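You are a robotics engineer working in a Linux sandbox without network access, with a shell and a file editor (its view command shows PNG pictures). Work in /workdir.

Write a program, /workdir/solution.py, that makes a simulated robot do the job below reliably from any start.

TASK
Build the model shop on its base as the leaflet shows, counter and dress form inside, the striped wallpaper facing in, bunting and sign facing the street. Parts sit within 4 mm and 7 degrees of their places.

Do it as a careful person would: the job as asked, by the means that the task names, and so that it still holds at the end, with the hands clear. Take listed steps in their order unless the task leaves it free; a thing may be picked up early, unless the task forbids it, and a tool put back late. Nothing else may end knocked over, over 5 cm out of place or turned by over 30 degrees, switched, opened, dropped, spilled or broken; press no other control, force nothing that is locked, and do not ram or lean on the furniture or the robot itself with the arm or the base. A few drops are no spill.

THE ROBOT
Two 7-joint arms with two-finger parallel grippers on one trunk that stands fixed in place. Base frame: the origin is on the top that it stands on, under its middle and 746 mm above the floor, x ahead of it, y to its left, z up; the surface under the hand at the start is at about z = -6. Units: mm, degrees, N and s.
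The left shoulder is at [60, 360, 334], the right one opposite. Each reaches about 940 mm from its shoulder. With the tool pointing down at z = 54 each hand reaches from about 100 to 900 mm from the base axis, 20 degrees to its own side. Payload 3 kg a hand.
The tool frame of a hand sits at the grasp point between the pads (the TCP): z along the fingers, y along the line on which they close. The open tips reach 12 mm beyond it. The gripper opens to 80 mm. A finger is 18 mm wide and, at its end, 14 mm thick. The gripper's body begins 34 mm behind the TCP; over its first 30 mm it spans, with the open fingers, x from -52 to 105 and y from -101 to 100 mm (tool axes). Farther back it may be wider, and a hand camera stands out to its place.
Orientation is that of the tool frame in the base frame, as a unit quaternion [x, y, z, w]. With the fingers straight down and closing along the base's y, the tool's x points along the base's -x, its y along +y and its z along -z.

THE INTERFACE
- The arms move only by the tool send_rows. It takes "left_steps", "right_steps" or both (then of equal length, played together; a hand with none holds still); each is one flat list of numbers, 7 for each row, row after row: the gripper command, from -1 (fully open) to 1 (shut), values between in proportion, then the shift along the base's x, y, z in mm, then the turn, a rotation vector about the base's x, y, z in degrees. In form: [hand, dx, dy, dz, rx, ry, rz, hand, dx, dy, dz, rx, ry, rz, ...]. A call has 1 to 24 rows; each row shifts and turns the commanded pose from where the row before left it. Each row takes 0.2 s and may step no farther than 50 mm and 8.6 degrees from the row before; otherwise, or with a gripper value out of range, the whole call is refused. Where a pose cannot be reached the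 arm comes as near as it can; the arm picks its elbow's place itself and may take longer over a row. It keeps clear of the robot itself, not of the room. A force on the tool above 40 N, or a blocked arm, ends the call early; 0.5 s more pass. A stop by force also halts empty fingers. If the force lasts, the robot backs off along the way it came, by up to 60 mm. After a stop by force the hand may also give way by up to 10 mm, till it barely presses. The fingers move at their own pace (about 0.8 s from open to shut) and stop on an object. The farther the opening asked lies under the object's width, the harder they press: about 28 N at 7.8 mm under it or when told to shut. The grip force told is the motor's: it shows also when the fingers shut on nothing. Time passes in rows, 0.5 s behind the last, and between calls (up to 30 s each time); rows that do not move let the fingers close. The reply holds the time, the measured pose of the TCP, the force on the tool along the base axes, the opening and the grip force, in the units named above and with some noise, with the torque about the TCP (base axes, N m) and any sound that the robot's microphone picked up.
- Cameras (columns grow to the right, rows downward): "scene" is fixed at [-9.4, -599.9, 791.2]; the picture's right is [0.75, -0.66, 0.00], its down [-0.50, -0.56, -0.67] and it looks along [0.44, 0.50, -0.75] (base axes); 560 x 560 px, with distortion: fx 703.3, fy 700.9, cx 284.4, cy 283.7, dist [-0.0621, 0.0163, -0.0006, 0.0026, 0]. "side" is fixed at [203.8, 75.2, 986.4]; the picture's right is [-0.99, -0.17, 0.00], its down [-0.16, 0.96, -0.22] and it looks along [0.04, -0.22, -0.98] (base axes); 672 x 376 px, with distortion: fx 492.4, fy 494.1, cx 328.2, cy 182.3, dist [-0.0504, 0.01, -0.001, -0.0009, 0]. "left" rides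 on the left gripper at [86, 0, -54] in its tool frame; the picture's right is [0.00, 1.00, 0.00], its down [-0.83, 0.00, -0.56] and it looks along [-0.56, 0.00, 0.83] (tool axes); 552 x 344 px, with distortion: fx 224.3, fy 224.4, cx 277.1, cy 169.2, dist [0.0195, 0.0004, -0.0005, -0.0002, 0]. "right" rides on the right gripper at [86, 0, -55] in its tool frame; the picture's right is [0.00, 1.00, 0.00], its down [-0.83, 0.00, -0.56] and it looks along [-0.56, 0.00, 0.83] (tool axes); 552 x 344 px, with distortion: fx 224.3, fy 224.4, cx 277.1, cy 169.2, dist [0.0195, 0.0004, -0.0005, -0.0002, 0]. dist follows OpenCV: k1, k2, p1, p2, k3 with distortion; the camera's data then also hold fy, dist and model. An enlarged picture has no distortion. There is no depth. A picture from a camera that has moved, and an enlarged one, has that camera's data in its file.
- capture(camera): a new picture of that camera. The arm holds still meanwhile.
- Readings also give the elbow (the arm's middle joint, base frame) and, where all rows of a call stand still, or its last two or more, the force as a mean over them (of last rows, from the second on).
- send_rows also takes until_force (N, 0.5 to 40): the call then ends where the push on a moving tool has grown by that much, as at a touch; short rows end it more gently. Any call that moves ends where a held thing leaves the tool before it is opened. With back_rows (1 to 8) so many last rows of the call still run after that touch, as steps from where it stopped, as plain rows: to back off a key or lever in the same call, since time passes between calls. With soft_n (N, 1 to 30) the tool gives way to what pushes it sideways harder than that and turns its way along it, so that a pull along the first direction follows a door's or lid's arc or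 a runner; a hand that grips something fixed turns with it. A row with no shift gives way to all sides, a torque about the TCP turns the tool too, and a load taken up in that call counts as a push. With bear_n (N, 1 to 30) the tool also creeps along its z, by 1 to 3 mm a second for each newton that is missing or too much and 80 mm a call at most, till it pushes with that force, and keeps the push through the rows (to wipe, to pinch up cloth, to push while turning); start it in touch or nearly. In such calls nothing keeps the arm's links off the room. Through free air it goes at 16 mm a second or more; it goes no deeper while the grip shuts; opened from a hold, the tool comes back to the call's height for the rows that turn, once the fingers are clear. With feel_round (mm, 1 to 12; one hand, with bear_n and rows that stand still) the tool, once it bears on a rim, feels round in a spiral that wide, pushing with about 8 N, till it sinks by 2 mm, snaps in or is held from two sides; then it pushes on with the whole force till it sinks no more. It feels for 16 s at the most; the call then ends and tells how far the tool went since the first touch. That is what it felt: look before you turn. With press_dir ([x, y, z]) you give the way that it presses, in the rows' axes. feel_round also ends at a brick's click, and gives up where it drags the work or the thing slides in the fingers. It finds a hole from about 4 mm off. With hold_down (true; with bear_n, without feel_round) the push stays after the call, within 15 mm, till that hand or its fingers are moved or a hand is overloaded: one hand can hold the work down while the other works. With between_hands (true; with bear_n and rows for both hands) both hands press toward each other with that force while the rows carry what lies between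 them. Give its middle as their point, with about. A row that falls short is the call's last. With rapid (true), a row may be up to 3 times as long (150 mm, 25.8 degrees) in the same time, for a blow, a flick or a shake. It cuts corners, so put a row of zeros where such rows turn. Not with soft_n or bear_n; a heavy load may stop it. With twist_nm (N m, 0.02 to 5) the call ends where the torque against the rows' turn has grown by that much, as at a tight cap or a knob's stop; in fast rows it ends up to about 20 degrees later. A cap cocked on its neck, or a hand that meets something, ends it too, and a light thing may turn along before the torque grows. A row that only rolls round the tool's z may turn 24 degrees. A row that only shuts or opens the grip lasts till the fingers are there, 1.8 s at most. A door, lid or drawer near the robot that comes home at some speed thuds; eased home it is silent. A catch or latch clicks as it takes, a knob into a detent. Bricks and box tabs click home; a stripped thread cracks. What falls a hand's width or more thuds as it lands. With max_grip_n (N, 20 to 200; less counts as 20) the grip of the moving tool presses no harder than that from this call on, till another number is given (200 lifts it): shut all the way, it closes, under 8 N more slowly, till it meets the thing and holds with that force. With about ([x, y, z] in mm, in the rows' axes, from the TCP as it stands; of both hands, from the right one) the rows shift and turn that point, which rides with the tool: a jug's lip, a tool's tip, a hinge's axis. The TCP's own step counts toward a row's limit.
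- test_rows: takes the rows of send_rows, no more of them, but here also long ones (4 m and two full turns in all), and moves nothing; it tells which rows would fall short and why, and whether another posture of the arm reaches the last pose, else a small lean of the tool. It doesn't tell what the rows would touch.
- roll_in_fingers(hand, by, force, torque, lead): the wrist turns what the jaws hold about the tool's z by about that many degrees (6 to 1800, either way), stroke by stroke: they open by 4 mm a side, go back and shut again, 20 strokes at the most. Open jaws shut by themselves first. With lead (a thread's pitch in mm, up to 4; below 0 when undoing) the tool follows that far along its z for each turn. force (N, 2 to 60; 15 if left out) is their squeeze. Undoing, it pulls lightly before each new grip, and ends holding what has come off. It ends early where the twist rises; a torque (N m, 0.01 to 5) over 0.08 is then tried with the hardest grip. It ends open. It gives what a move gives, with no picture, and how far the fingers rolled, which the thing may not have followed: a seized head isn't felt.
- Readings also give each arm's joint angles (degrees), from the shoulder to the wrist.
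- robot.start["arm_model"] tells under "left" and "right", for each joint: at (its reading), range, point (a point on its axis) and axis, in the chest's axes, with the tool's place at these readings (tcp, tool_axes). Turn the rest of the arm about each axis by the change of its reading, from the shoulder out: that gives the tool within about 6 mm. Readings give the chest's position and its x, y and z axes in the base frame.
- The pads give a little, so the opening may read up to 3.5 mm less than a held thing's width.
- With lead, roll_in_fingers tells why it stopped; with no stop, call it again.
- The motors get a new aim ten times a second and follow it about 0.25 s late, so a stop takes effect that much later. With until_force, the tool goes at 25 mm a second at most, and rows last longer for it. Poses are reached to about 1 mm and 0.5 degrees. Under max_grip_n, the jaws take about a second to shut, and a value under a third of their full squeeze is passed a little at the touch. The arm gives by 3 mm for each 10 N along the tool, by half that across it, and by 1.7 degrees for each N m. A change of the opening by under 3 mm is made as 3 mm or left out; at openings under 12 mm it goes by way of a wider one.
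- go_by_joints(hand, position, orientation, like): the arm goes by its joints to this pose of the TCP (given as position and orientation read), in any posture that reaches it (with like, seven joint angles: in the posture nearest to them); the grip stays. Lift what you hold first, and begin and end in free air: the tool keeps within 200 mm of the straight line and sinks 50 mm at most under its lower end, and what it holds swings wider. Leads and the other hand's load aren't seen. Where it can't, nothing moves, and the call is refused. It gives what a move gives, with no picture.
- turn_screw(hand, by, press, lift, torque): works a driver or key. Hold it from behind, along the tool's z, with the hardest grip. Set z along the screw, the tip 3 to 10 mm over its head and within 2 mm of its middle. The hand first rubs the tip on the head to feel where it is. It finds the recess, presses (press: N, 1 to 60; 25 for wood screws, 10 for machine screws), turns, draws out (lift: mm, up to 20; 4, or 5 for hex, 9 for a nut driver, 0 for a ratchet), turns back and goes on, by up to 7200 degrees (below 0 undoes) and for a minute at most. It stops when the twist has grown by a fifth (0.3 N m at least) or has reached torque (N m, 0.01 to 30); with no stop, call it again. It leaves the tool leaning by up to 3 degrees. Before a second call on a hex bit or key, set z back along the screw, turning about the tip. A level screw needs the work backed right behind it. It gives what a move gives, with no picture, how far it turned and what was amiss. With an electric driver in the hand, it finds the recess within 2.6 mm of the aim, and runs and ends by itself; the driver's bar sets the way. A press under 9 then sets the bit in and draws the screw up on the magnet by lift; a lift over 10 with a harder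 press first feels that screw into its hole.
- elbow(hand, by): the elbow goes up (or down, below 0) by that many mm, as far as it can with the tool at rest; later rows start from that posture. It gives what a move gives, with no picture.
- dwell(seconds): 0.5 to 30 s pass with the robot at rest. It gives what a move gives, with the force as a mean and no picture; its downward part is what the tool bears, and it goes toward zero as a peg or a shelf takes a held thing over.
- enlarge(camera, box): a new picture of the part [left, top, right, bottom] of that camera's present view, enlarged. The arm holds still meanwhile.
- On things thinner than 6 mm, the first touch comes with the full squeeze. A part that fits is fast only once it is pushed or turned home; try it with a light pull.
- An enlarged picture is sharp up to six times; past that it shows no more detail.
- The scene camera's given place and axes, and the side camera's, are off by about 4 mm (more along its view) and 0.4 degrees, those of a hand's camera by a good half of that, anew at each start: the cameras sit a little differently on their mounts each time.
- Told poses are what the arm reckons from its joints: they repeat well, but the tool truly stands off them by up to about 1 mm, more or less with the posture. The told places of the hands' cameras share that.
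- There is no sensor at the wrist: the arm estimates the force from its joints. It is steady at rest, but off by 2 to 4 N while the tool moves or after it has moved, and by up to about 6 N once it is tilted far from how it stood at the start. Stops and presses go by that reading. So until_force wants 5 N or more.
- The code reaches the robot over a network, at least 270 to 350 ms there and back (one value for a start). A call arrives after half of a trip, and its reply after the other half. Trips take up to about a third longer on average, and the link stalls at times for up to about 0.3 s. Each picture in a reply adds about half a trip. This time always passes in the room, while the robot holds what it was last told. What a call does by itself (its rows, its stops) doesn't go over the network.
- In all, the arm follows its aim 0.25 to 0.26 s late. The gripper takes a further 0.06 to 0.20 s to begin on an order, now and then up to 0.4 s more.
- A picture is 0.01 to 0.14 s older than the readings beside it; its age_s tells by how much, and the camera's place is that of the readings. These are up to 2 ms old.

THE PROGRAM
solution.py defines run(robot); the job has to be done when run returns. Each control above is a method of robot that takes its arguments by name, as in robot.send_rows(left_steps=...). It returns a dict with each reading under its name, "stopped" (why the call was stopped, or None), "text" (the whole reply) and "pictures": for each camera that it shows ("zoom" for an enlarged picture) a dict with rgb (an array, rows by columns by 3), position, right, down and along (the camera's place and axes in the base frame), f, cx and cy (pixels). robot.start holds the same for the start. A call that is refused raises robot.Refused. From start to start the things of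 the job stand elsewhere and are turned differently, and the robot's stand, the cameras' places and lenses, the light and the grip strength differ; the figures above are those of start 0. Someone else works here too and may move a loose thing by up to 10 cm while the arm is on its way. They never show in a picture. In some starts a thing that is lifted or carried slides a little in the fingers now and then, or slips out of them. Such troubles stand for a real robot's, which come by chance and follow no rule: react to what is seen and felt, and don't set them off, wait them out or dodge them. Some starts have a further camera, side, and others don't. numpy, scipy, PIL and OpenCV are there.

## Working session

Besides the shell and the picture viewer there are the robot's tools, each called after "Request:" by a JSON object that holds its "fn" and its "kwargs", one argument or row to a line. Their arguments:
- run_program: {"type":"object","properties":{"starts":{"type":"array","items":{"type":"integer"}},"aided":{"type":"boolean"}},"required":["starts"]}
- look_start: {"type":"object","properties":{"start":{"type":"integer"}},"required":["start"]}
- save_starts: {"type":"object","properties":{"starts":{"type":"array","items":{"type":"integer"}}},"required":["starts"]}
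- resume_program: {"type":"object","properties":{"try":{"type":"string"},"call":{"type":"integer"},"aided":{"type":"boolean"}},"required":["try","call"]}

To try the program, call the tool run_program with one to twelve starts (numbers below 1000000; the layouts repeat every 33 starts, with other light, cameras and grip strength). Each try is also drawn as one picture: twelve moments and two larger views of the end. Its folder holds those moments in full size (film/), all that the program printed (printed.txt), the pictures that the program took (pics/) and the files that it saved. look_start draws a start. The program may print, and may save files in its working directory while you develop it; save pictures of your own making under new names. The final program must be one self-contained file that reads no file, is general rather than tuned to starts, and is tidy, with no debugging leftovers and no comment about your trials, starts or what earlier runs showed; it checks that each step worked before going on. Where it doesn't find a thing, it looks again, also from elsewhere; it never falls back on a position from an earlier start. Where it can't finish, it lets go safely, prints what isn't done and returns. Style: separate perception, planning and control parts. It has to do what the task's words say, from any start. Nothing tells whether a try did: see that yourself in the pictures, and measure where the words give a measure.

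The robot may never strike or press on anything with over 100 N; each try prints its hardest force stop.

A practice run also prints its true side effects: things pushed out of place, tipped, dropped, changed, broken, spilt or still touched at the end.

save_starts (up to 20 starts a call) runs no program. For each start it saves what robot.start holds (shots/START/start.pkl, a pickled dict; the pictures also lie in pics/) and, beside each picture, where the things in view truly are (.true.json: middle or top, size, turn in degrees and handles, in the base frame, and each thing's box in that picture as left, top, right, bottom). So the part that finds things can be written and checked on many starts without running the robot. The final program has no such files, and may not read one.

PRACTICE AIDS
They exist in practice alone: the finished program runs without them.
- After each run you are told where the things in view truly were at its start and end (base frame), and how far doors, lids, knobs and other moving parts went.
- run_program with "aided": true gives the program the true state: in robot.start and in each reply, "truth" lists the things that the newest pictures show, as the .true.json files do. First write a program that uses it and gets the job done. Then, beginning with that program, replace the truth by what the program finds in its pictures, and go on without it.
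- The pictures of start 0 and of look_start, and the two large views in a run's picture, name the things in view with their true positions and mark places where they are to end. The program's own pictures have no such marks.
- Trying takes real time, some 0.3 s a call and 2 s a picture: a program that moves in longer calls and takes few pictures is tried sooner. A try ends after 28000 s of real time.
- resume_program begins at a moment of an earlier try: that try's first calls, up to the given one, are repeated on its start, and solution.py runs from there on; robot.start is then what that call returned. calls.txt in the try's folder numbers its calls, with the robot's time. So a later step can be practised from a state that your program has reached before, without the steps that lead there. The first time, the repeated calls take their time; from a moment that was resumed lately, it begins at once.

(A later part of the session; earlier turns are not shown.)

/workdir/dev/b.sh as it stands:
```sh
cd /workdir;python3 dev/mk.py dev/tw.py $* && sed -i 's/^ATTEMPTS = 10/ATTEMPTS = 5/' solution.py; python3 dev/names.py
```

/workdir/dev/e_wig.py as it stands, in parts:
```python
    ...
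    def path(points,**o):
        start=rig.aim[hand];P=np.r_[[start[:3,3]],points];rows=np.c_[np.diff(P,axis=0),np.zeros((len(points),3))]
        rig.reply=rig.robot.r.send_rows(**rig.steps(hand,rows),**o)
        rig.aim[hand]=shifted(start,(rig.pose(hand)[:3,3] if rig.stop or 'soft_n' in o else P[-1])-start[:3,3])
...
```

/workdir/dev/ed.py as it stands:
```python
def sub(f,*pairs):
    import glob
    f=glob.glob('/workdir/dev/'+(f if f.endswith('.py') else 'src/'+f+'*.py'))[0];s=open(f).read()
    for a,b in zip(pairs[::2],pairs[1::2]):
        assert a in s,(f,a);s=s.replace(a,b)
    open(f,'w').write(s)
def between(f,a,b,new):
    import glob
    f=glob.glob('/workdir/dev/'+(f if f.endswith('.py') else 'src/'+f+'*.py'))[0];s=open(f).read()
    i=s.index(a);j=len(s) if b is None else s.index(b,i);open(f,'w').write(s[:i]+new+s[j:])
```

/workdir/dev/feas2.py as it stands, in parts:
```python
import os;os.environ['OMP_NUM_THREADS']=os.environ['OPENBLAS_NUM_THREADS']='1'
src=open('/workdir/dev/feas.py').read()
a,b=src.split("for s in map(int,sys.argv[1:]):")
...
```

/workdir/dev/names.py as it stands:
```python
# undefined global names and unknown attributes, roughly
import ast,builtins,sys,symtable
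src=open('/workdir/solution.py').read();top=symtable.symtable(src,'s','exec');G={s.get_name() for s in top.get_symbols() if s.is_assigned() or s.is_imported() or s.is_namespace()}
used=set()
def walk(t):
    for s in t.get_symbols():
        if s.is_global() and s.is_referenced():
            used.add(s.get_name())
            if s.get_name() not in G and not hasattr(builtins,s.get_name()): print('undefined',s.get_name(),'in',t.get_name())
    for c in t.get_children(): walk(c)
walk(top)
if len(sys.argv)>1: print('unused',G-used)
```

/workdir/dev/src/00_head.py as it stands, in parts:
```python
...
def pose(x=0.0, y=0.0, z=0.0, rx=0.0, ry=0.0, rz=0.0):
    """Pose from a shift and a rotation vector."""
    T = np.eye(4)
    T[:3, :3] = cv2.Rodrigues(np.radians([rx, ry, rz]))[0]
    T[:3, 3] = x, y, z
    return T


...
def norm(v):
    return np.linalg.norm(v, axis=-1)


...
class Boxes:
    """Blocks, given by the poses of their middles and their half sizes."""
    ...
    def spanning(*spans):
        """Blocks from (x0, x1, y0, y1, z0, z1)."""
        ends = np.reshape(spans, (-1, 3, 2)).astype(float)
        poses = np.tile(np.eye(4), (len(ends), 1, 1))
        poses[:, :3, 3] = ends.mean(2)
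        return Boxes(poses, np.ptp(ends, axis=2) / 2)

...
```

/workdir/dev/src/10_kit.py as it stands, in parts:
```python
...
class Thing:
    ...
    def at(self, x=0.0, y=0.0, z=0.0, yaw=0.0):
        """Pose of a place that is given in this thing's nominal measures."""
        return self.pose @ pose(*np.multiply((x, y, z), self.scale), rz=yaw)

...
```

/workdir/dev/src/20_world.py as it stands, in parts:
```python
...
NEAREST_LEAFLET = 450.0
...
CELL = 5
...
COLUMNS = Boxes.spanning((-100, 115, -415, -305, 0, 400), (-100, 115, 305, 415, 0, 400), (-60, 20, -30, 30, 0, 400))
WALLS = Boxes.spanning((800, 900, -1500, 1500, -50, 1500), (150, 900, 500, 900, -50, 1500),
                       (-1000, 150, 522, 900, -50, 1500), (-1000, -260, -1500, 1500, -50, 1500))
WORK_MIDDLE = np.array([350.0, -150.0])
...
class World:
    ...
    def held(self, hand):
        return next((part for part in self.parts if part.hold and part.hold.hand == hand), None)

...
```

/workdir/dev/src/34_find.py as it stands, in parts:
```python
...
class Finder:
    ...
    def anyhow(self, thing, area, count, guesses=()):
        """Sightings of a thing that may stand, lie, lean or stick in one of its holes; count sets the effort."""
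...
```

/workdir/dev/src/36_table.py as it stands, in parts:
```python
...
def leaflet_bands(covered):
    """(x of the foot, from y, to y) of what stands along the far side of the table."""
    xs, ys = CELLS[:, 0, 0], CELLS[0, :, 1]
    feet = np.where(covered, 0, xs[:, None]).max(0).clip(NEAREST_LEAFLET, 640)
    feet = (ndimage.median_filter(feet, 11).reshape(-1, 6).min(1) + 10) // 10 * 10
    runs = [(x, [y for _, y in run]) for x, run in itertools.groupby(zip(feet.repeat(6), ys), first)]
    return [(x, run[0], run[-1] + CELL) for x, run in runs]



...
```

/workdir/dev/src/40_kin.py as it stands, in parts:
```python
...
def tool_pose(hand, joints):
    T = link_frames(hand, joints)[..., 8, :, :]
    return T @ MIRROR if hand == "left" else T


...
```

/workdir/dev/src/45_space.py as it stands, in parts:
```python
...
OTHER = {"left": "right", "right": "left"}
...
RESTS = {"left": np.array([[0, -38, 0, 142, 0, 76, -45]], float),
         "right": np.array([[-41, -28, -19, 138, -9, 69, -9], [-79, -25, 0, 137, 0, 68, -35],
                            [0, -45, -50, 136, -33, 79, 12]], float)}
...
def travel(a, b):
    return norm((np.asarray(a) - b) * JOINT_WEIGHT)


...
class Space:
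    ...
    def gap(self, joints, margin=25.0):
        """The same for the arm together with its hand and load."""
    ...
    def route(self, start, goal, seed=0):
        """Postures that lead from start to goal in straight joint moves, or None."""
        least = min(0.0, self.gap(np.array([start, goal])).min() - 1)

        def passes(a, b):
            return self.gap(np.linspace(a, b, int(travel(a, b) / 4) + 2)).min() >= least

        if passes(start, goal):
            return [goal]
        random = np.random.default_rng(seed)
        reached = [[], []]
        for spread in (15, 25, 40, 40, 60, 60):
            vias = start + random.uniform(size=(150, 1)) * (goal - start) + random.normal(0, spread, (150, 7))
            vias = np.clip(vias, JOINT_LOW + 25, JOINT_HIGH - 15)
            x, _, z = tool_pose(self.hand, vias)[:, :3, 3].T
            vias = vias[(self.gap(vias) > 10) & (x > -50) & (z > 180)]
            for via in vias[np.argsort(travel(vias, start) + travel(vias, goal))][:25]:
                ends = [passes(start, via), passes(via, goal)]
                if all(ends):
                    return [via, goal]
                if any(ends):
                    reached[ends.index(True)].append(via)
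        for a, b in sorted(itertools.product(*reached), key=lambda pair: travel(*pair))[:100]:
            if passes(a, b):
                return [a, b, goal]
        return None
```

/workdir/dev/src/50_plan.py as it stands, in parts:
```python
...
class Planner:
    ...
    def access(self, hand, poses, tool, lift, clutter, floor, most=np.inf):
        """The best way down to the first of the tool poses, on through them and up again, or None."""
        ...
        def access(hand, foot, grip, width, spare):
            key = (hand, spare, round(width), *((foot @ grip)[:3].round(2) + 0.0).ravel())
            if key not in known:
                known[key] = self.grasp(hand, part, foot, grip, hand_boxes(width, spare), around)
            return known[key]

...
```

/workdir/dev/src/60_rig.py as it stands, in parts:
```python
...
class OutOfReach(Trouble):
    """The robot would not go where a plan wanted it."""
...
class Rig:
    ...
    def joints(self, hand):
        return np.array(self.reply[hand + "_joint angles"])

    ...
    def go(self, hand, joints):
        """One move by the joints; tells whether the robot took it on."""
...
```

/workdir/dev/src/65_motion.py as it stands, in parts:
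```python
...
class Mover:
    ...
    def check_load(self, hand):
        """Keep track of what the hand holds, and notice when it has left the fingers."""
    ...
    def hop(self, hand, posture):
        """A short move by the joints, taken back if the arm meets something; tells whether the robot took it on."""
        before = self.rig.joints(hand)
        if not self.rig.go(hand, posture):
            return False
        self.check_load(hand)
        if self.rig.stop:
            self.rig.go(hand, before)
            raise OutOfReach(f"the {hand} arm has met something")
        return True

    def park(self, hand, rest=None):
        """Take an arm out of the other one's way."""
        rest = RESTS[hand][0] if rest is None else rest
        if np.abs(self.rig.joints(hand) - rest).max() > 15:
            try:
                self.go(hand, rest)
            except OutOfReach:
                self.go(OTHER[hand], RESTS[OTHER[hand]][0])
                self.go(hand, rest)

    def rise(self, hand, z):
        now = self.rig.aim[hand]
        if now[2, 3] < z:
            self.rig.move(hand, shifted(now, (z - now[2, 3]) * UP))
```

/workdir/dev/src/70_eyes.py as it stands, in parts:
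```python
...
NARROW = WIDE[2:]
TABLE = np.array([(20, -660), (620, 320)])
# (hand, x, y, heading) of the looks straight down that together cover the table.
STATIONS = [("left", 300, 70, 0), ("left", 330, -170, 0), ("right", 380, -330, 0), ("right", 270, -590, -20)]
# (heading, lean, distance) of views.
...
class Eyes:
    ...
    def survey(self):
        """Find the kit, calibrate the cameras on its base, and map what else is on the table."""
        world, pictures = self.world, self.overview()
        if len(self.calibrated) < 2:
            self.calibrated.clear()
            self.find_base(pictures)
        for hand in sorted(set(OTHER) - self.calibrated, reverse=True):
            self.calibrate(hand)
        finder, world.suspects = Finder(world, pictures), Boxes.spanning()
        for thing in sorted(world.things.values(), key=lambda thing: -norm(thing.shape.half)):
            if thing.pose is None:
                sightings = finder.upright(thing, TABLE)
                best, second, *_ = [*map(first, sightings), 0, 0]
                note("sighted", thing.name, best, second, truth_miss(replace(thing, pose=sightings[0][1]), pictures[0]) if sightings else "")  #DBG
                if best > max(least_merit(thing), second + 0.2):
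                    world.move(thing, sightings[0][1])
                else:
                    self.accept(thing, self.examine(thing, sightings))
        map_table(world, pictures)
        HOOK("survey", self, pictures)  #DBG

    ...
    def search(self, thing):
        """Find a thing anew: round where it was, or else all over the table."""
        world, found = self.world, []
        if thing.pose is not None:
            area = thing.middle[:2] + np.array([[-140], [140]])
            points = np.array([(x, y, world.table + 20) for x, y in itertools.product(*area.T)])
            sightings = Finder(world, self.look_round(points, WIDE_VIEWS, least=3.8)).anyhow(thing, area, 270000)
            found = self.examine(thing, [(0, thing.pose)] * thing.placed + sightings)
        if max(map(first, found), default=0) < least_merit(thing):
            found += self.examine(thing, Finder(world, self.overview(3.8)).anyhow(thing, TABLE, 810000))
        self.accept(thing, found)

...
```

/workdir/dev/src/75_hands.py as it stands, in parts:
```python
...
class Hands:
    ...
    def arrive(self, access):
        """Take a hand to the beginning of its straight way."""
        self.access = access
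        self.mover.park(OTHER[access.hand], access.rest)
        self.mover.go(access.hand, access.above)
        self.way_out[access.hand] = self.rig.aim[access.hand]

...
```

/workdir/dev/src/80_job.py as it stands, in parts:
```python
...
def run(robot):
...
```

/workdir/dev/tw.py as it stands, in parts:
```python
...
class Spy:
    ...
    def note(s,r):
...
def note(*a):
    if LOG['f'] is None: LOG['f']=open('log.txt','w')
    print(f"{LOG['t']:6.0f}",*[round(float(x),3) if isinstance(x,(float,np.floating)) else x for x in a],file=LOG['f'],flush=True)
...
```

```bash
cd /workdir && cat > tmp/e.py <<'E'
import sys;sys.path.insert(0,'/workdir/dev')
from ed import *
sub('20','WALLS = Boxes.spanning((800, 900,','# The bounds within which the arms stay, short of the room\'s walls.\nWALLS = Boxes.spanning((700, 900,')
sub('36','''    return [(x, run[0], run[-1] + CELL) for x, run in runs]
''','''    beyond = [(NEAREST_LEAFLET, -1500, ys[0]), (NEAREST_LEAFLET, ys[-1], 1500)]
    return [(x, run[0], run[-1] + CELL) for x, run in runs] + beyond
''')
sub('45','''        """Postures that lead from start to goal in straight joint moves, or None."""
''','''        """Postures that lead from start to goal in straight joint moves, or None; a load is kept near the work."""
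''','''            x, _, z = tool_pose(self.hand, vias)[:, :3, 3].T
            vias = vias[(self.gap(vias) > 10) & (x > -50) & (z > 180)]
            for via in vias[np.argsort(travel(vias, start) + travel(vias, goal))][:25]:
''','''            places = tool_pose(self.hand, vias)[:, :3, 3]
            detours = travel(vias, start) + travel(vias, goal) + bool(self.load) * norm(places - (*WORK_MIDDLE, 0))
            free = (self.gap(vias) > 10) & (places[:, 0] > -50) & (places[:, 2] > 180)
            for via in vias[free][np.argsort(detours[free])][:25]:
''')
between('65','    def park(self','    def rise(self','''    def park(self, hand, rest=None, retreats=()):
        """Take an arm out of the other one's way.

        Where that one is too near, it first goes to one of the retreats, or at last to its own rest.
        """
        rest, other = RESTS[hand][0] if rest is None else rest, OTHER[hand]
        if np.abs(self.rig.joints(hand) - rest).max() <= 15:
            return
        for retreat in (self.rig.joints(other), *retreats, RESTS[other][0]):
            with suppress(OutOfReach):
                self.go(other, retreat)
                self.go(hand, rest)
                return
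        raise OutOfReach(f"the {hand} arm does not get out of the way")

''')
sub('65','''        self.check_load(hand)
        if self.rig.stop:
''','''        if self.world.held(hand) and ((at := self.rig.pose(hand)[:3, 3])[2] > 360 or not -620 < at[1] < 220 or not 40 < at[0] < 570): note("FAR", at.round())  #DBG
        self.check_load(hand)
        if self.rig.stop:
''')
sub('75','self.mover.park(OTHER[access.hand], access.rest)','self.mover.park(OTHER[access.hand], access.rest, [access.above])')
sub('70','''anyhow(thing, TABLE, 810000))''','''anyhow(thing, WHOLE_TABLE, 810000))''','''TABLE = np.array([(20, -660), (620, 320)])
''','''TABLE = np.array([(20, -660), (620, 320)])
WHOLE_TABLE = np.array([(0, -680), (620, 400)])
''')
sub('70','TABLE = np.array([(20','KIT_AREA = np.array([(20',', TABLE)',', KIT_AREA)')
E
python3 tmp/e.py; bash dev/b.sh; cat dev/feas2.py; cat dev/feas.sh
```

```text
import os;os.environ['OMP_NUM_THREADS']=os.environ['OPENBLAS_NUM_THREADS']='1'
src=open('/workdir/dev/feas.py').read()
a,b=src.split("for s in map(int,sys.argv[1:]):")
b=b.replace(b.split('\n')[1],"    W=surveyed(s)\n    if W is None: print(s,'no survey');continue\n    P=Planner(W);t0=time.time();out=[]")
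exec(a)
def surveyed(s):
    for r in sorted(glob.glob('/workdir/runs/*_start*'),reverse=True):
        if int(r.split('start')[1])%33==s and os.path.exists(r+'/log.txt'):
            k=[l.split()[2] for l in open(r+'/log.txt') if l.split()[1:2]==['saved'] and 'survey' in l]
            if k:
                try: return unstate(pickle.load(open(f'{r}/look{int(k[-1]):02d}.pkl','rb'))['world'])
                except Exception as e: pass
exec("for s in map(int,sys.argv[1:]):"+b)
cd /workdir;(python3 dev/feas.py $(seq 0 2 32) > tmp/f0.txt 2>&1 & python3 dev/feas.py $(seq 1 2 32) > tmp/f1.txt 2>&1; wait); sort -n tmp/f0.txt tmp/f1.txt
```

```bash
cd /workdir && (timeout 560 python3 dev/feas2.py $(seq 0 2 32) > tmp/f0.txt 2>&1 & timeout 560 python3 dev/feas2.py $(seq 1 2 32) > tmp/f1.txt 2>&1; wait); sort -n tmp/f0.txt tmp/f1.txt | cut -c1-170; sed -i 's/ && sed -i .s.^ATTEMPTS = 10.ATTEMPTS = 5.. solution.py//' dev/b.sh; cat dev/b.sh; bash dev/b.sh
```

```text
0 8s [0.5]
1 16s counter:r-12/1.0+5.6 [43.8] slide base[75. 50.]120 ->2.0 7s chimney:r-22/4.5+0.7 middle pot:r-40/2.0+1.9
2 11s [11.0] slide base[25. 75.]-90 ->1.5 4s
3 14s aside(counter r40/7.7+0.7) [4.0] slide base[-25.  50.]-105 ->0.9 4s
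4 10s [1.4]
5 20s counter:r-22/2.7+2.3 [37.1] slide base[75. 25.]105 ->1.6 10s sign:r-12/0.7+4.7
6 16s [20.3] slide base[50.  0.]-60 ->1.8 7s left pot:r-40/3.1+1.8 middle pot:r30/1.3+3.8
7 16s [5.2] slide base[25. 25.]15 ->1.6 8s left pot:l40/2.0+1.3 middle pot:l30/2.0+2.0
8 31s [7.0] slide base[ 0. 50.]-120 ->1.5 8s NOASIDE(roof) slide roof[-27. -22.]0 left pot:l30/3.5+0.8
9 11s aside(counter r-50/2.5+1.9) [4.3] slide base[25. 25.]-60 ->0.7 3s
10 11s [3.4] roof:r-22/0.4+4.3 aside(chimney r-58/2.0+2.7) left pot:r-22/0.8+4.7 middle pot:r30/1.4+3.0
11 6s [3.1] roof:r-22/2.5+1.6 left pot:r30/0.4+3.8 middle pot:l30/2.0+2.5
12 19s [5.3] slide base[25.  0.]-105 ->1.3 12s left pot:l-12/0.8+6.8 middle pot:r30/1.9+2.4
13 10s [4.0] slide base[0. 0.]-120 ->0.9 4s roof:l30/2.4+2.7
14 28s [7.1] aside(roof r12/0.6+0.6) slide base[0. 0.]-75 ->1.8 14s chimney:r-30/4.1+2.3 aside(left pot r-58/2.0+1.8) aside(middle pot r-50/2.0+1.8)
15 6s [1.9]
16 15s aside(counter r-30/3.9+2.0) [45.2] slide base[100.  50.]90 ->1.3 5s
17 21s [24.3] aside(roof r0/0.6+0.2) slide base[75. 50.]-60 ->1.8 11s hem aside(left pot l30/1.5+0.5) middle pot:r-40/1.7+1.9
18 10s [2.1]
19 24s [32.1] aside(roof r0/0.7+0.2) slide base[125.  75.]120 ->1.3 11s stand:r30/4.2+0.4 lamp:l22/0.4+5.5
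20 12s [3.2] aside(left pot l22/1.4+0.3)
21 12s [3.8] slide base[-25.   0.]-105 ->1.0 6s middle pot:l30/4.8+1.6
22 23s [3.9] slide base[ 0. 50.]-105 ->0.8 6s NOASIDE(roof) aside(middle pot r-12/0.7+0.4) slide roof[-32.  14.]0 roof:r30/3.2+3.6 left pot:l30/3.5+0.7
23 12s [2.4]
24 15s [7.9] slide base[50.  0.]-60 ->1.4 5s hem aside(roof r0/0.2+0.2) aside(chimney r-40/4.7+1.7) aside(left pot r-58/5.2+1.8)
25 8s [1.2]
26 13s [25.7] slide base[ 0. 25.]-120 ->1.2 5s hem aside(left pot r-58/4.7+1.7)
27 15s [4.0] aside(roof r0/0.6+0.5) slide base[ 50. -25.]-75 ->0.9 7s hem aside(chimney l22/1.8+0.4)
28 20s [43.0] aside(dress form l0/0.7+0.4) aside(roof r-22/2.0+0.3) slide base[ 25. 150.]-15 ->0.9 12s roof:r-22/0.6+3.9 aside(chimney r-50/2.2+1.7) chimney:r40/0.9+1.9
29 11s [2.8] hem aside(roof l0/0.6+0.5) middle pot:r30/0.6+5.8
30 15s [4.2] slide base[ 25. -25.]-105 ->0.9 9s
31 15s [4.9] aside(roof r0/0.5+0.3) slide base[50. 25.]-60 ->1.1 7s
32 7s [1.2] aside(left pot l0/1.6+0.2)
cd /workdir;python3 dev/mk.py dev/tw.py $*; python3 dev/names.py
```

Request:
{"fn": "run_program", "kwargs": {
  "starts": [106,107,112,113,114,115],
  "aided": true
}}

```text
start 106: the program ran to its end; ended at 1358 s after 760 calls; force stops 1, the hardest at 88 N; side effects: none; picture: runs/045_start106/film.png
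truly, at the start (base frame, mm): shop base middle [308.0, -145.0, -2.0], turned -16.0 degrees; shop counter middle [315.0, -405.0, 7.0], turned -170.0 degrees; dress form stand middle [518.0, -65.0, 13.0], turned 163.0 degrees; dress form middle [257.0, -398.0, 8.0], turned 53.0 degrees; long shop wall middle [413.0, 57.0, 37.0], turned -87.0 degrees; short shop wall middle [270.0, 95.0, 37.0], turned -87.0 degrees; short shop wall middle [322.0, 5.0, 37.0], turned -87.0 degrees; gate panel middle [317.0, 93.0, 37.0], turned -87.0 degrees; window panel middle [366.0, 54.0, 37.0], turned -87.0 degrees; shop roof middle [308.0, -334.0, 0.0], turned -9.0 degrees; shop sign middle [224.0, 82.0, 13.0], turned -87.0 degrees; chimney middle [133.0, -250.0, 8.0], turned 25.0 degrees; rose pot middle [433.0, -267.0, 6.0], turned 169.0 degrees; rose pot middle [92.0, -247.0, 6.0], turned 66.0 degrees; street lamp middle [229.0, -1.0, 40.0], turned -87.0 degrees; shop leaflet middle [644.0, -178.0, 122.0], turned -98.0 degrees
truly, at the end (base frame, mm): shop base middle [331.0, -123.0, -2.0], turned -3.0 degrees; shop counter middle [302.0, -95.0, 12.0], turned 178.0 degrees; dress form stand middle [361.0, -104.0, 18.0], turned -85.0 degrees; dress form middle [361.0, -104.0, 44.0], turned 42.0 degrees; long shop wall middle [333.0, -74.0, 37.0], turned -3.0 degrees; short shop wall middle [256.0, -97.0, 37.0], turned -93.0 degrees; short shop wall middle [408.0, -104.0, 37.0], turned 88.0 degrees; gate panel middle [282.0, -124.0, 37.0], turned -3.0 degrees; window panel middle [360.0, -128.0, 37.0], turned -3.0 degrees; shop roof middle [332.0, -101.0, 82.0], turned -3.0 degrees; shop sign middle [318.0, -116.0, 99.0], turned -3.0 degrees; chimney middle [389.0, -93.0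, 99.0], turned -2.0 degrees; rose pot middle [311.0, -159.0, 12.0], turned -3.0 degrees; rose pot middle [249.0, -157.0, 12.0], turned -72.0 degrees; street lamp middle [410.0, -167.0, 40.0], turned -123.0 degrees; book back board middle [281.0, -726.0, 13.0], turned -94.0 degrees
BAD [] 0

start 107: the program ran to its end; ended at 1605 s after 914 calls; force stops 0; side effects: none; picture: runs/045_start107/film.png
truly, at the start (base frame, mm): shop base middle [274.0, -200.0, 2.0], turned -74.0 degrees; shop counter middle [435.0, -382.0, 11.0], turned 21.0 degrees; dress form stand middle [441.0, -43.0, 17.0], turned -64.0 degrees; dress form middle [295.0, -361.0, 12.0], turned -70.0 degrees; long shop wall middle [317.0, 29.0, 39.0], turned -88.0 degrees; short shop wall middle [185.0, 69.0, 39.0], turned -88.0 degrees; short shop wall middle [232.0, -17.0, 39.0], turned -88.0 degrees; gate panel middle [229.0, 65.0, 39.0], turned -88.0 degrees; window panel middle [274.0, 28.0, 39.0], turned -88.0 degrees; shop roof middle [438.0, -240.0, 4.0], turned 100.0 degrees; shop sign middle [142.0, 58.0, 17.0], turned -88.0 degrees; chimney middle [377.0, -424.0, 11.0], turned -8.0 degrees; rose pot middle [374.0, -365.0, 10.0], turned 141.0 degrees; rose pot middle [125.0, -184.0, 10.0], turned 109.0 degrees; street lamp middle [145.0, -20.0, 42.0], turned -88.0 degrees; shop leaflet middle [584.0, -224.0, 118.0], turned -89.0 degrees
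truly, at the end (base frame, mm): shop base middle [276.0, -148.0, 2.0], turned 169.0 degrees; shop counter middle [299.0, -179.0, 16.0], turned 168.0 degrees; dress form stand middle [245.0, -162.0, 21.0], turned -141.0 degrees; dress form middle [245.0, -162.0, 45.0], turned -7.0 degrees; long shop wall middle [267.0, -193.0, 39.0], turned 169.0 degrees; short shop wall middle [341.0, -183.0, 39.0], turned 79.0 degrees; short shop wall middle [202.0, -156.0, 39.0], turned -101.0 degrees; gate panel middle [322.0, -155.0, 39.0], turned 169.0 degrees; window panel middle [250.0, -140.0, 39.0], turned 169.0 degrees; shop roof middle [272.0, -169.0, 81.0], turned 169.0 degrees; shop sign middle [286.0, -156.0, 97.0], turned 169.0 degrees; chimney middle [218.0, -168.0, 96.0], turned 79.0 degrees; rose pot middle [356.0, -129.0, 15.0], turned -125.0 degrees; rose pot middle [299.0, -118.0, 15.0], turned -111.0 degrees; street lamp middle [208.0, -98.0, 42.0], turned -11.0 degrees; spacer strip middle [177.0, -738.0, 7.0], turned 0.0 degrees
BAD [] 0

start 112: the program ran to its end; ended at 1173 s after 701 calls; force stops 0; side effects: none; picture: runs/045_start112/film.png
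truly, at the start (base frame, mm): shop base middle [321.0, -118.0, 3.0], turned -88.0 degrees; shop counter middle [210.0, -306.0, 12.0], turned -84.0 degrees; dress form stand middle [419.0, 246.0, 18.0], turned 167.0 degrees; dress form middle [168.0, -185.0, 13.0], turned -176.0 degrees; long shop wall middle [411.0, 99.0, 41.0], turned -83.0 degrees; short shop wall middle [270.0, 128.0, 41.0], turned -83.0 degrees; short shop wall middle [326.0, 43.0, 41.0], turned -83.0 degrees; gate panel middle [316.0, 129.0, 41.0], turned -83.0 degrees; window panel middle [366.0, 94.0, 41.0], turned -83.0 degrees; shop roof middle [463.0, -207.0, 5.0], turned 63.0 degrees; shop sign middle [226.0, 113.0, 18.0], turned -83.0 degrees; chimney middle [361.0, -242.0, 12.0], turned 159.0 degrees; rose pot middle [311.0, -247.0, 11.0], turned 108.0 degrees; rose pot middle [273.0, -347.0, 11.0], turned 129.0 degrees; street lamp middle [236.0, 33.0, 44.0], turned -83.0 degrees; shop leaflet middle [669.0, -75.0, 122.0], turned -83.0 degrees
truly, at the end (base frame, mm): shop base middle [319.0, -114.0, 3.0], turned 154.0 degrees; shop counter middle [335.0, -151.0, 17.0], turned 154.0 degrees; dress form stand middle [285.0, -120.0, 23.0], turned 169.0 degrees; dress form middle [285.0, -120.0, 47.0], turned -162.0 degrees; long shop wall middle [299.0, -157.0, 41.0], turned 154.0 degrees; short shop wall middle [376.0, -166.0, 41.0], turned 64.0 degrees; short shop wall middle [243.0, -102.0, 41.0], turned -116.0 degrees; gate panel middle [364.0, -132.0, 41.0], turned 154.0 degrees; window panel middle [295.0, -99.0, 41.0], turned 154.0 degrees; shop roof middle [310.0, -134.0, 85.0], turned 154.0 degrees; shop sign middle [328.0, -125.0, 102.0], turned 154.0 degrees; chimney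 middle [255.0, -119.0, 101.0], turned -116.0 degrees; rose pot middle [406.0, -115.0, 16.0], turned -130.0 degrees; rose pot middle [351.0, -89.0, 16.0], turned 125.0 degrees; street lamp middle [265.0, -45.0, 44.0], turned -26.0 degrees; spacer strip middle [238.0, -736.0, 7.0], turned 2.0 degrees
BAD [] 0

start 113: the program ran to its end; ended at 1341 s after 755 calls; force stops 0; side effects: none; picture: runs/045_start113/film.png
truly, at the start (base frame, mm): shop base middle [334.0, -286.0, -3.0], turned -88.0 degrees; shop counter middle [271.0, -447.0, 6.0], turned 165.0 degrees; dress form stand middle [136.0, -225.0, 11.0], turned -159.0 degrees; dress form middle [302.0, -133.0, 6.0], turned -17.0 degrees; long shop wall middle [475.0, -10.0, 34.0], turned -94.0 degrees; short shop wall middle [346.0, 44.0, 34.0], turned -94.0 degrees; short shop wall middle [383.0, -47.0, 34.0], turned -94.0 degrees; gate panel middle [390.0, 36.0, 34.0], turned -94.0 degrees; window panel middle [431.0, -7.0, 34.0], turned -94.0 degrees; shop roof middle [478.0, -306.0, -1.0], turned -62.0 degrees; shop sign middle [302.0, 38.0, 11.0], turned -94.0 degrees; chimney middle [147.0, -501.0, 6.0], turned 120.0 degrees; rose pot middle [504.0, -491.0, 5.0], turned -13.0 degrees; rose pot middle [187.0, -400.0, 5.0], turned 121.0 degrees; street lamp middle [296.0, -40.0, 37.0], turned -94.0 degrees; shop leaflet middle [664.0, -215.0, 114.0], turned -83.0 degrees
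truly, at the end (base frame, mm): shop base middle [383.0, -285.0, -3.0], turned -175.0 degrees; shop counter middle [415.0, -307.0, 10.0], turned -175.0 degrees; dress form stand middle [358.0, -307.0, 16.0], turned -112.0 degrees; dress form middle [358.0, -307.0, 40.0], turned 112.0 degrees; long shop wall middle [388.0, -331.0, 34.0], turned -175.0 degrees; short shop wall middle [456.0, -300.0, 34.0], turned 95.0 degrees; short shop wall middle [315.0, -313.0, 34.0], turned -84.0 degrees; gate panel middle [430.0, -277.0, 34.0], turned -174.0 degrees; window panel middle [356.0, -285.0, 34.0], turned -174.0 degrees; shop roof middle [385.0, -306.0, 76.0], turned -174.0 degrees; shop sign middle [395.0, -289.0, 93.0], turned -175.0 degrees; chimney middle [332.0, -321.0, 92.0], turned -174.0 degrees; rose pot middle [397.0, -248.0, 10.0], turned -64.0 degrees; rose pot middle [456.0, -243.0, 10.0], turned -157.0 degrees; street lamp middle [304.0, -255.0, 37.0], turned 5.0 degrees; spacer strip middle [261.0, -758.0, 2.0], turned 4.0 degrees
BAD [] 0

start 114: the program ran to its end; ended at 1000 s after 574 calls; force stops 0; side effects: none; picture: runs/045_start114/film.png
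truly, at the start (base frame, mm): shop base middle [257.0, -104.0, 6.0], turned -178.0 degrees; shop counter middle [160.0, -229.0, 15.0], turned 163.0 degrees; dress form stand middle [162.0, 260.0, 21.0], turned 155.0 degrees; dress form middle [311.0, -219.0, 15.0], turned 72.0 degrees; long shop wall middle [383.0, 118.0, 44.0], turned -76.0 degrees; short shop wall middle [242.0, 129.0, 44.0], turned -76.0 degrees; short shop wall middle [307.0, 52.0, 44.0], turned -76.0 degrees; gate panel middle [286.0, 135.0, 44.0], turned -76.0 degrees; window panel middle [339.0, 107.0, 44.0], turned -76.0 degrees; shop roof middle [447.0, -113.0, 8.0], turned -82.0 degrees; shop sign middle [201.0, 108.0, 21.0], turned -76.0 degrees; chimney middle [416.0, -301.0, 15.0], turned 43.0 degrees; rose pot middle [259.0, -350.0, 14.0], turned -107.0 degrees; rose pot middle [248.0, -259.0, 14.0], turned -56.0 degrees; street lamp middle [220.0, 31.0, 47.0], turned -76.0 degrees; shop leaflet middle [633.0, -49.0, 128.0], turned -96.0 degrees
truly, at the end (base frame, mm): shop base middle [259.0, -103.0, 6.0], turned -178.0 degrees; shop counter middle [290.0, -128.0, 20.0], turned -178.0 degrees; dress form stand middle [231.0, -124.0, 26.0], turned -130.0 degrees; dress form middle [231.0, -124.0, 50.0], turned 72.0 degrees; long shop wall middle [260.0, -150.0, 44.0], turned -178.0 degrees; short shop wall middle [332.0, -122.0, 44.0], turned 92.0 degrees; short shop wall middle [187.0, -128.0, 44.0], turned -88.0 degrees; gate panel middle [306.0, -98.0, 44.0], turned -178.0 degrees; window panel middle [231.0, -101.0, 44.0], turned -178.0 degrees; shop roof middle [260.0, -126.0, 87.0], turned -178.0 degrees; shop sign middle [271.0, -109.0, 103.0], turned -178.0 degrees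; chimney middle [205.0, -138.0, 103.0], turned 2.0 degrees; rose pot middle [335.0, -64.0, 19.0], turned -72.0 degrees; rose pot middle [275.0, -66.0, 19.0], turned 50.0 degrees; street lamp middle [179.0, -68.0, 47.0], turned 3.0 degrees; spacer strip middle [270.0, -723.0, 11.0], turned 6.0 degrees
BAD [] 0

start 115: the program ran to its end; ended at 1186 s after 698 calls; force stops 0; side effects: none; picture: runs/045_start115/film.png
truly, at the start (base frame, mm): shop base middle [243.0, -352.0, 2.0], turned -15.0 degrees; shop counter middle [172.0, -490.0, 10.0], turned -121.0 degrees; dress form stand middle [526.0, -63.0, 16.0], turned 122.0 degrees; dress form middle [463.0, -448.0, 11.0], turned 171.0 degrees; long shop wall middle [412.0, -43.0, 38.0], turned -82.0 degrees; short shop wall middle [278.0, -18.0, 38.0], turned -82.0 degrees; short shop wall middle [332.0, -97.0, 38.0], turned -82.0 degrees; gate panel middle [321.0, -17.0, 38.0], turned -82.0 degrees; window panel middle [369.0, -49.0, 38.0], turned -82.0 degrees; shop roof middle [511.0, -273.0, 3.0], turned -51.0 degrees; shop sign middle [236.0, -33.0, 16.0], turned -82.0 degrees; chimney middle [274.0, -214.0, 10.0], turned 13.0 degrees; rose pot middle [508.0, -402.0, 9.0], turned -41.0 degrees; rose pot middle [468.0, -75.0, 9.0], turned 173.0 degrees; street lamp middle [247.0, -109.0, 41.0], turned -82.0 degrees; shop leaflet middle [716.0, -257.0, 118.0], turned -85.0 degrees
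truly, at the end (base frame, mm): shop base middle [343.0, -302.0, 2.0], turned 73.0 degrees; shop counter middle [311.0, -323.0, 15.0], turned -107.0 degrees; dress form middle [332.0, -271.0, 44.0], turned -106.0 degrees; long shop wall middle [300.0, -289.0, 38.0], turned 73.0 degrees; short shop wall middle [303.0, -363.0, 38.0], turned -17.0 degrees; short shop wall middle [343.0, -229.0, 38.0], turned 162.0 degrees; gate panel middle [332.0, -347.0, 38.0], turned 73.0 degrees; window panel middle [353.0, -278.0, 38.0], turned 73.0 degrees; shop roof middle [323.0, -297.0, 79.0], turned 73.0 degrees; shop sign middle [334.0, -312.0, 95.0], turned 73.0 degrees; chimney middle [329.0, -243.0, 95.0], turned 73.0 degrees; rose pot middle [371.0, -329.0, 14.0], turned -120.0 degrees; street lamp middle [400.0, -241.0, 41.0], turned -47.0 degrees; spacer strip middle [297.0, -759.0, 6.0], turned 6.0 degrees; book page middle [308.0, -659.0, 8.0], turned -84.0 degrees; spacer strip middle [302.0, -804.0, 6.0], turned 6.0 degrees
BAD [] 0
```

```bash
cd /workdir; python3 dev/lg.py '045*' | cut -c1-300
```

```text
# 045_start106
 CAL (1,6,-3 t0) c3 E:left 0.96 t0
185 counter right 5.4 L30.0: ^226 DROP241 <counter LOST> w5 c6 E:coun 1.04 t64
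309 rescue counter right 3.5 18.6 [16. 0. -2.]: ^343
347 handover counter left 5.9:
1029 sign right 2.3 L0 to roof: ^1054 [129_sig 0.44/49 (-0,0,-9 t0)] [131_sig 0.48/49 (-1,-0,-9 t0)] p9 [133_sig 0.44/38 (-1,-0,-8 t0)] p8 [135_sig 0.56/38 (-0,-0,-9 t0)] S <sign has slid in fingers>
1184 left pot left 7.2 L40.0: [156_lef 0.78/117 (-1,-2,-2 t0)] ^1201 p9 S p0
# 045_start107
 CAL (-3,0,1 t0) c3 E:left 1.03 t0 S:stan 0.76/0.33
400 dress form left 2 L12 to stand: [025_dre 0.01/268 (36,48,0 t0)] <dress form LOST> w7 c8 E:dres 1.11 t0
1140 left pot left 3.8 L30.0: ^1158 S <left pot has slid in fingers>
1169 left pot left 0.3 L27.8 to None: S DROP1198 <left pot LOST> w11 c12 E:left 0.89 t83
1258 rescue left pot left 2.6 18.1 [ 0. 7. -1.]: ^1285
1289 handover left pot right 9.5: S
# 045_start112
586 window right 2.4 L0.0: ^607 p8 p3 [071_win 0.46/65 (-3,1,2 t5)] p-0
676 gate right 1.2 L0.0: ^691 p1 [090_dre 0.36/122] [103_win 0.43/49]
# 045_start113
 CAL (2,-3,-4 t0) c3 E:left 0.96 t1
182 counter right 4.2 L-22.0: [002_cou 0.01/122 (13,-52,0 t0)] <counter LOST> w5 c6 E:coun 1.11 t0
# 045_start114
 CAL (1,1,5 t0) c3 E:left 1.01 t0 S:midd 0.78/0.48
# 045_start115
 CAL (-0,-3,1 t0) c3 E:left 1.08 t0
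629 right wall left 0.9 L0.0: REF REF REF REF ^652 [066_rig 0.45/55 (1,-0,-16 t1)] <blocked at 24.3> <right wall does not go home> S
```

```bash
cd /workdir; grep -B7 -A4 -m1 "88 N" runs/045_start106/log.txt | cut -c1-260; grep -h REFUSED runs/045_start115/log.txt | cut -c1-200
```

```text
   490   saved 7 wide
   522   saved 8 close
   522 examined base 1.195 0.0 [ 0.5  0.3 -0.3] tilt 0
   522 ==== stand left 1.18 lean 0.0 to base
   539   fit 024_stand 0.81/106 [-0.3   0.15  0.36  0.04  0.   -0.  ] true-est [ 1.  -0.2 -1. ] tilt 0
   543   fit 025_stand 0.73/208 [-0.01  0.13  0.39  0.02  0.01 -0.  ] true-est [ 1.  -0.3 -1. ] tilt 0
   546   fit 026_stand 0.76/204 [ 0.63  0.08 -0.31  0.    0.05 -0.  ] true-est [ 0.3 -0.4 -0.3] tilt 0
   549   REPLY send_rows ['stops so far: 1, the hardest at 88 N', 'stopped in row 1 (left hand): the force on the tool passed its limit at 88 N (the readings are from after the stop); the commanded pose is now the measured one']
   549 shut 13.2 14.543 [-0.2  1.5  1.5]
   549 lift
   559   fit 027_stand 0.75/92 [ 0.41 -0.65 -0.93  0.17 -0.24 -0.  ] true-est [ 0.   0.2 -0.1] tilt 1
   559   fit 028_base 1.00/389 [-0.17 -0.26  0.08 -0.03  0.01  0.04] true-est [ 0.7  0.6 -0.4] tilt 0
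   632 REFUSED go_by_joints {'hand': 'right', 'position': [248.5, -722.3, 380.6], 'like': [-41.0, -28.0, -19.0, 138.0, -9.0, 69.0, -9.0], 'orientation': [0.4, 0.9, 0.0, 0.0]} it found no way there; no
   634 REFUSED go_by_joints {'hand': 'right', 'position': [248.5, -722.3, 380.6], 'like': [-41.0, -28.0, -19.0, 138.0, -9.0, 69.0, -9.0], 'orientation': [0.4, 0.9, 0.0, 0.0]} it found no way there; no
   636 REFUSED go_by_joints {'hand': 'right', 'position': [248.5, -722.3, 380.6], 'like': [-41.0, -28.0, -19.0, 138.0, -9.0, 69.0, -9.0], 'orientation': [0.4, 0.9, 0.0, 0.0]} it found no way there; no
   636 REFUSED go_by_joints {'hand': 'right', 'position': [248.5, -722.3, 380.6], 'like': [-41.0, -28.0, -19.0, 138.0, -9.0, 69.0, -9.0], 'orientation': [0.4, 0.9, 0.0, 0.0]} it found no way there; no
```

```bash
cd /workdir && awk '$2>=545 && $2<=552' runs/045_start106/calls.txt; cat > solution.py <<'E'
import numpy as np, re
def run(robot):
    rnd=np.random.default_rng(1);h='left';OPEN=1-28.5/40
    def rows(g,d=(0,0,0),n=1,**k): return robot.send_rows(**{h+'_steps':[g,*map(float,d),0,0,0]*n},**k)
    def tag(r):
        s=r['stopped'] or '';m=re.search(r'limit at (\d+)',s)
        return f"{r[h+'_width']:.1f}"+(f"!{m[1]}" if m else '?' if s else '')
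    r=rows(1,n=3);print(tag(r),r[h+'_position'],r[h+'_orientation']);rows(OPEN,n=3)
    for dz in (0,-1,-2,-4,1,2):
        rows(OPEN,(0,0,dz));out=[]
        for k in range(14):
            d=np.r_[rnd.uniform(-.9,.9,2),rnd.uniform(-.5,.5)]
            rows(OPEN,d);r=rows(1,n=3);out.append(tag(r));rows(OPEN,n=3);rows(OPEN,-d)
        rows(OPEN,(0,0,-dz));print(dz,*out)
E
```

```text
269 545.7 s send_rows
270 546.2 s enlarge
271 547.5 s send_rows
272 548.9 s send_rows
273 550.5 s send_rows
```

Request:
{"fn": "resume_program", "kwargs": {
  "try": "045_start106",
  "call": 271
}}

```text
start 106: the program ran to its end; ended at 1047 s after 350 calls; force stops 0; side effects: none; picture: runs/046_start106/film.png
truly, at the start (base frame, mm): shop base middle [308.0, -145.0, -2.0], turned -16.0 degrees; shop counter middle [315.0, -405.0, 7.0], turned -170.0 degrees; dress form stand middle [518.0, -65.0, 13.0], turned 163.0 degrees; dress form middle [257.0, -398.0, 8.0], turned 53.0 degrees; long shop wall middle [413.0, 57.0, 37.0], turned -87.0 degrees; short shop wall middle [270.0, 95.0, 37.0], turned -87.0 degrees; short shop wall middle [322.0, 5.0, 37.0], turned -87.0 degrees; gate panel middle [317.0, 93.0, 37.0], turned -87.0 degrees; window panel middle [366.0, 54.0, 37.0], turned -87.0 degrees; shop roof middle [308.0, -334.0, 0.0], turned -9.0 degrees; shop sign middle [224.0, 82.0, 13.0], turned -87.0 degrees; chimney middle [133.0, -250.0, 8.0], turned 25.0 degrees; rose pot middle [433.0, -267.0, 6.0], turned 169.0 degrees; rose pot middle [92.0, -247.0, 6.0], turned 66.0 degrees; street lamp middle [229.0, -1.0, 40.0], turned -87.0 degrees; shop leaflet middle [644.0, -178.0, 122.0], turned -98.0 degrees
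truly, at the end (base frame, mm): shop base middle [332.0, -120.0, -2.0], turned -3.0 degrees; shop counter middle [302.0, -92.0, 12.0], turned 178.0 degrees; dress form stand middle [515.0, -65.0, 13.0], turned 157.0 degrees; dress form middle [257.0, -398.0, 8.0], turned 53.0 degrees; long shop wall middle [413.0, 57.0, 37.0], turned -87.0 degrees; short shop wall middle [270.0, 95.0, 37.0], turned -87.0 degrees; short shop wall middle [322.0, 5.0, 37.0], turned -87.0 degrees; gate panel middle [317.0, 93.0, 37.0], turned -87.0 degrees; window panel middle [366.0, 54.0, 37.0], turned -87.0 degrees; shop roof middle [308.0, -334.0, 0.0], turned -9.0 degrees; shop sign middle [224.0, 82.0, 13.0], turned -87.0 degrees; chimney middle [133.0, -250.0, 8.0], turned 25.0 degrees; rose pot middle [433.0, -267.0, 6.0], turned 169.0 degrees; rose pot middle [92.0, -247.0, 6.0], turned 66.0 degrees; street lamp middle [229.0, -1.0, 40.0], turned -87.0 degrees; shop leaflet middle [644.0, -178.0, 122.0], turned -98.0 degrees
13.2 [516.8, -64.8, 15.3] [-0.033, 0.999, 0.001, 0.002]
0 13.2 13.4 13.4 13.4 13.4 13.4 13.2 13.2 13.2 13.2 13.2 13.2 13.4 13.2
-1 13.4 13.4 13.4 13.4 13.4 13.4 13.4 13.4 13.4 13.4 13.4 13.4 13.4 13.4
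-2 13.4 13.4 13.4 13.4 13.4 13.4 13.4 13.4 13.4 13.4 13.4 13.4 13.4 13.4
-4 13.4 13.4 13.4 13.4 13.4 13.4 13.4 13.4 13.4 13.4 13.4 13.4 13.4 13.4
1 13.2 13.2 13.2 13.2 13.2 13.2 13.2 13.2 13.2 13.2 13.2 13.2 13.2 13.2
2 13.2 13.2 13.2 13.2 13.2 13.2 13.2 13.2 13.2 13.2 13.2 13.2 13.2 13.2
```

```bash
cd /workdir && cat > solution.py <<'E'
import numpy as np, re
def run(robot):
    rnd=np.random.default_rng(2);h='left';OPEN=1-28.5/40
    def rows(g,d=(0,0,0,0,0,0),n=1,**k): return robot.send_rows(**{h+'_steps':[g,*map(float,d)]*n},**k)
    def tag(r):
        s=r['stopped'] or '';m=re.search(r'limit at (\d+)',s)
        return (f"!{m[1]}" if m else '?' if s else '.')
    out=[];x=0;rz=0
    for k in range(260):
        nz=rnd.uniform(-4,4)
        d=np.r_[rnd.uniform(-1.5,1.5),rnd.uniform(-2,2),rnd.uniform(-1,1),0,0,nz]
        rows(OPEN,d);r=rows(1,n=3) if k%2 else rows(1,(0,0,-.02,0,0,0),n=6,until_force=6);t=tag(r);out.append(t)
        if t!='.' and sum(o!='.' for o in out)<14: print(k,t,d.round(1),r[h+'_width'],r[h+'_contact_force'])
        if r[h+'_width']<10: print('lost',k);break
        rows(OPEN,(0,0,0 if k%2 else .04,0,0,0),n=3);rows(OPEN,-d)
    print(''.join(out),r[h+'_position'])
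E
```

```text
(no output)
```

Request:
{"fn": "resume_program", "kwargs": {
  "try": "045_start106",
  "call": 271
}}

```text
start 106: the program ran to its end; ended at 2124 s after 1040 calls; force stops 0; side effects: none; picture: runs/047_start106/film.png
truly, at the start (base frame, mm): shop base middle [308.0, -145.0, -2.0], turned -16.0 degrees; shop counter middle [315.0, -405.0, 7.0], turned -170.0 degrees; dress form stand middle [518.0, -65.0, 13.0], turned 163.0 degrees; dress form middle [257.0, -398.0, 8.0], turned 53.0 degrees; long shop wall middle [413.0, 57.0, 37.0], turned -87.0 degrees; short shop wall middle [270.0, 95.0, 37.0], turned -87.0 degrees; short shop wall middle [322.0, 5.0, 37.0], turned -87.0 degrees; gate panel middle [317.0, 93.0, 37.0], turned -87.0 degrees; window panel middle [366.0, 54.0, 37.0], turned -87.0 degrees; shop roof middle [308.0, -334.0, 0.0], turned -9.0 degrees; shop sign middle [224.0, 82.0, 13.0], turned -87.0 degrees; chimney middle [133.0, -250.0, 8.0], turned 25.0 degrees; rose pot middle [433.0, -267.0, 6.0], turned 169.0 degrees; rose pot middle [92.0, -247.0, 6.0], turned 66.0 degrees; street lamp middle [229.0, -1.0, 40.0], turned -87.0 degrees; shop leaflet middle [644.0, -178.0, 122.0], turned -98.0 degrees
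truly, at the end (base frame, mm): shop base middle [332.0, -120.0, -2.0], turned -3.0 degrees; shop counter middle [302.0, -92.0, 12.0], turned 178.0 degrees; dress form stand middle [516.0, -66.0, 13.0], turned 157.0 degrees; dress form middle [257.0, -398.0, 8.0], turned 53.0 degrees; long shop wall middle [413.0, 57.0, 37.0], turned -87.0 degrees; short shop wall middle [270.0, 95.0, 37.0], turned -87.0 degrees; short shop wall middle [322.0, 5.0, 37.0], turned -87.0 degrees; gate panel middle [317.0, 93.0, 37.0], turned -87.0 degrees; window panel middle [366.0, 54.0, 37.0], turned -87.0 degrees; shop roof middle [308.0, -334.0, 0.0], turned -9.0 degrees; shop sign middle [224.0, 82.0, 13.0], turned -87.0 degrees; chimney middle [133.0, -250.0, 8.0], turned 25.0 degrees; rose pot middle [433.0, -267.0, 6.0], turned 169.0 degrees; rose pot middle [92.0, -247.0, 6.0], turned 66.0 degrees; street lamp middle [229.0, -1.0, 40.0], turned -87.0 degrees; shop leaflet middle [644.0, -178.0, 122.0], turned -98.0 degrees
.................................................................................................................................................................................................................................................................... [517.1, -66.4, 14.2]
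```

```bash
cd /workdir && cat > solution.py <<'E'
import numpy as np, re
def run(robot):
    rnd=np.random.default_rng(3);h='left';OPEN=1-28.5/40
    def rows(g,d=(0,0,0,0,0,0),n=1,**k): return robot.send_rows(**{h+'_steps':[g,*map(float,d)]*n},**k)
    def tag(r):
        s=r['stopped'] or '';m=re.search(r'limit at (\d+)',s)
        return (f"!{m[1]}" if m else '?' if s else '.')
    out=[];old=np.zeros(6)
    for k in range(400):
        d=np.r_[rnd.uniform(-1,1),rnd.uniform(-1,1),rnd.uniform(-1,1),0,0,rnd.uniform(-15,15)]
        rows(OPEN,(d-old)/4,4);old=d;r=rows(1,n=3);t=tag(r);out.append(t)
        if t!='.' and sum(o!='.' for o in out)<14: print(k,t,d.round(1),r[h+'_width'],r[h+'_contact_force'])
        if r[h+'_width']<10: print('lost',k);break
        rows(OPEN,n=1)
    print(re.sub(r'\.+',lambda m:f' {len(m[0])} ',''.join(out)),r[h+'_position'])
E
```

```text
(no output)
```

Request:
{"fn": "resume_program", "kwargs": {
  "try": "045_start106",
  "call": 271
}}

```text
start 106: the program ran to its end; ended at 2490 s after 1200 calls; force stops 2, the hardest at 40 N; side effects: none; picture: runs/048_start106/film.png
truly, at the start (base frame, mm): shop base middle [308.0, -145.0, -2.0], turned -16.0 degrees; shop counter middle [315.0, -405.0, 7.0], turned -170.0 degrees; dress form stand middle [518.0, -65.0, 13.0], turned 163.0 degrees; dress form middle [257.0, -398.0, 8.0], turned 53.0 degrees; long shop wall middle [413.0, 57.0, 37.0], turned -87.0 degrees; short shop wall middle [270.0, 95.0, 37.0], turned -87.0 degrees; short shop wall middle [322.0, 5.0, 37.0], turned -87.0 degrees; gate panel middle [317.0, 93.0, 37.0], turned -87.0 degrees; window panel middle [366.0, 54.0, 37.0], turned -87.0 degrees; shop roof middle [308.0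, -334.0, 0.0], turned -9.0 degrees; shop sign middle [224.0, 82.0, 13.0], turned -87.0 degrees; chimney middle [133.0, -250.0, 8.0], turned 25.0 degrees; rose pot middle [433.0, -267.0, 6.0], turned 169.0 degrees; rose pot middle [92.0, -247.0, 6.0], turned 66.0 degrees; street lamp middle [229.0, -1.0, 40.0], turned -87.0 degrees; shop leaflet middle [644.0, -178.0, 122.0], turned -98.0 degrees
truly, at the end (base frame, mm): shop base middle [332.0, -120.0, -2.0], turned -3.0 degrees; shop counter middle [302.0, -92.0, 12.0], turned 178.0 degrees; dress form stand middle [515.0, -64.0, 13.0], turned 163.0 degrees; dress form middle [257.0, -398.0, 8.0], turned 53.0 degrees; long shop wall middle [413.0, 57.0, 37.0], turned -87.0 degrees; short shop wall middle [270.0, 95.0, 37.0], turned -87.0 degrees; short shop wall middle [322.0, 5.0, 37.0], turned -87.0 degrees; gate panel middle [317.0, 93.0, 37.0], turned -87.0 degrees; window panel middle [366.0, 54.0, 37.0], turned -87.0 degrees; shop roof middle [308.0, -334.0, 0.0], turned -9.0 degrees; shop sign middle [224.0, 82.0, 13.0], turned -87.0 degrees; chimney middle [133.0, -250.0, 8.0], turned 25.0 degrees; rose pot middle [433.0, -267.0, 6.0], turned 169.0 degrees; rose pot middle [92.0, -247.0, 6.0], turned 66.0 degrees; street lamp middle [229.0, -1.0, 40.0], turned -87.0 degrees; shop leaflet middle [644.0, -178.0, 122.0], turned -98.0 degrees
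189 !40 [ 0.6 -0.9 -0.7  0.   0.  13.7] 13.2 [0.2, 1.0, 1.8]
223 !40 [-0.3 -0.4 -0.1  0.   0.  -4.8] 13.2 [1.2, 1.0, 1.6]
 189 !40 33 !40 176  [513.2, -64.2, 14.2]
```

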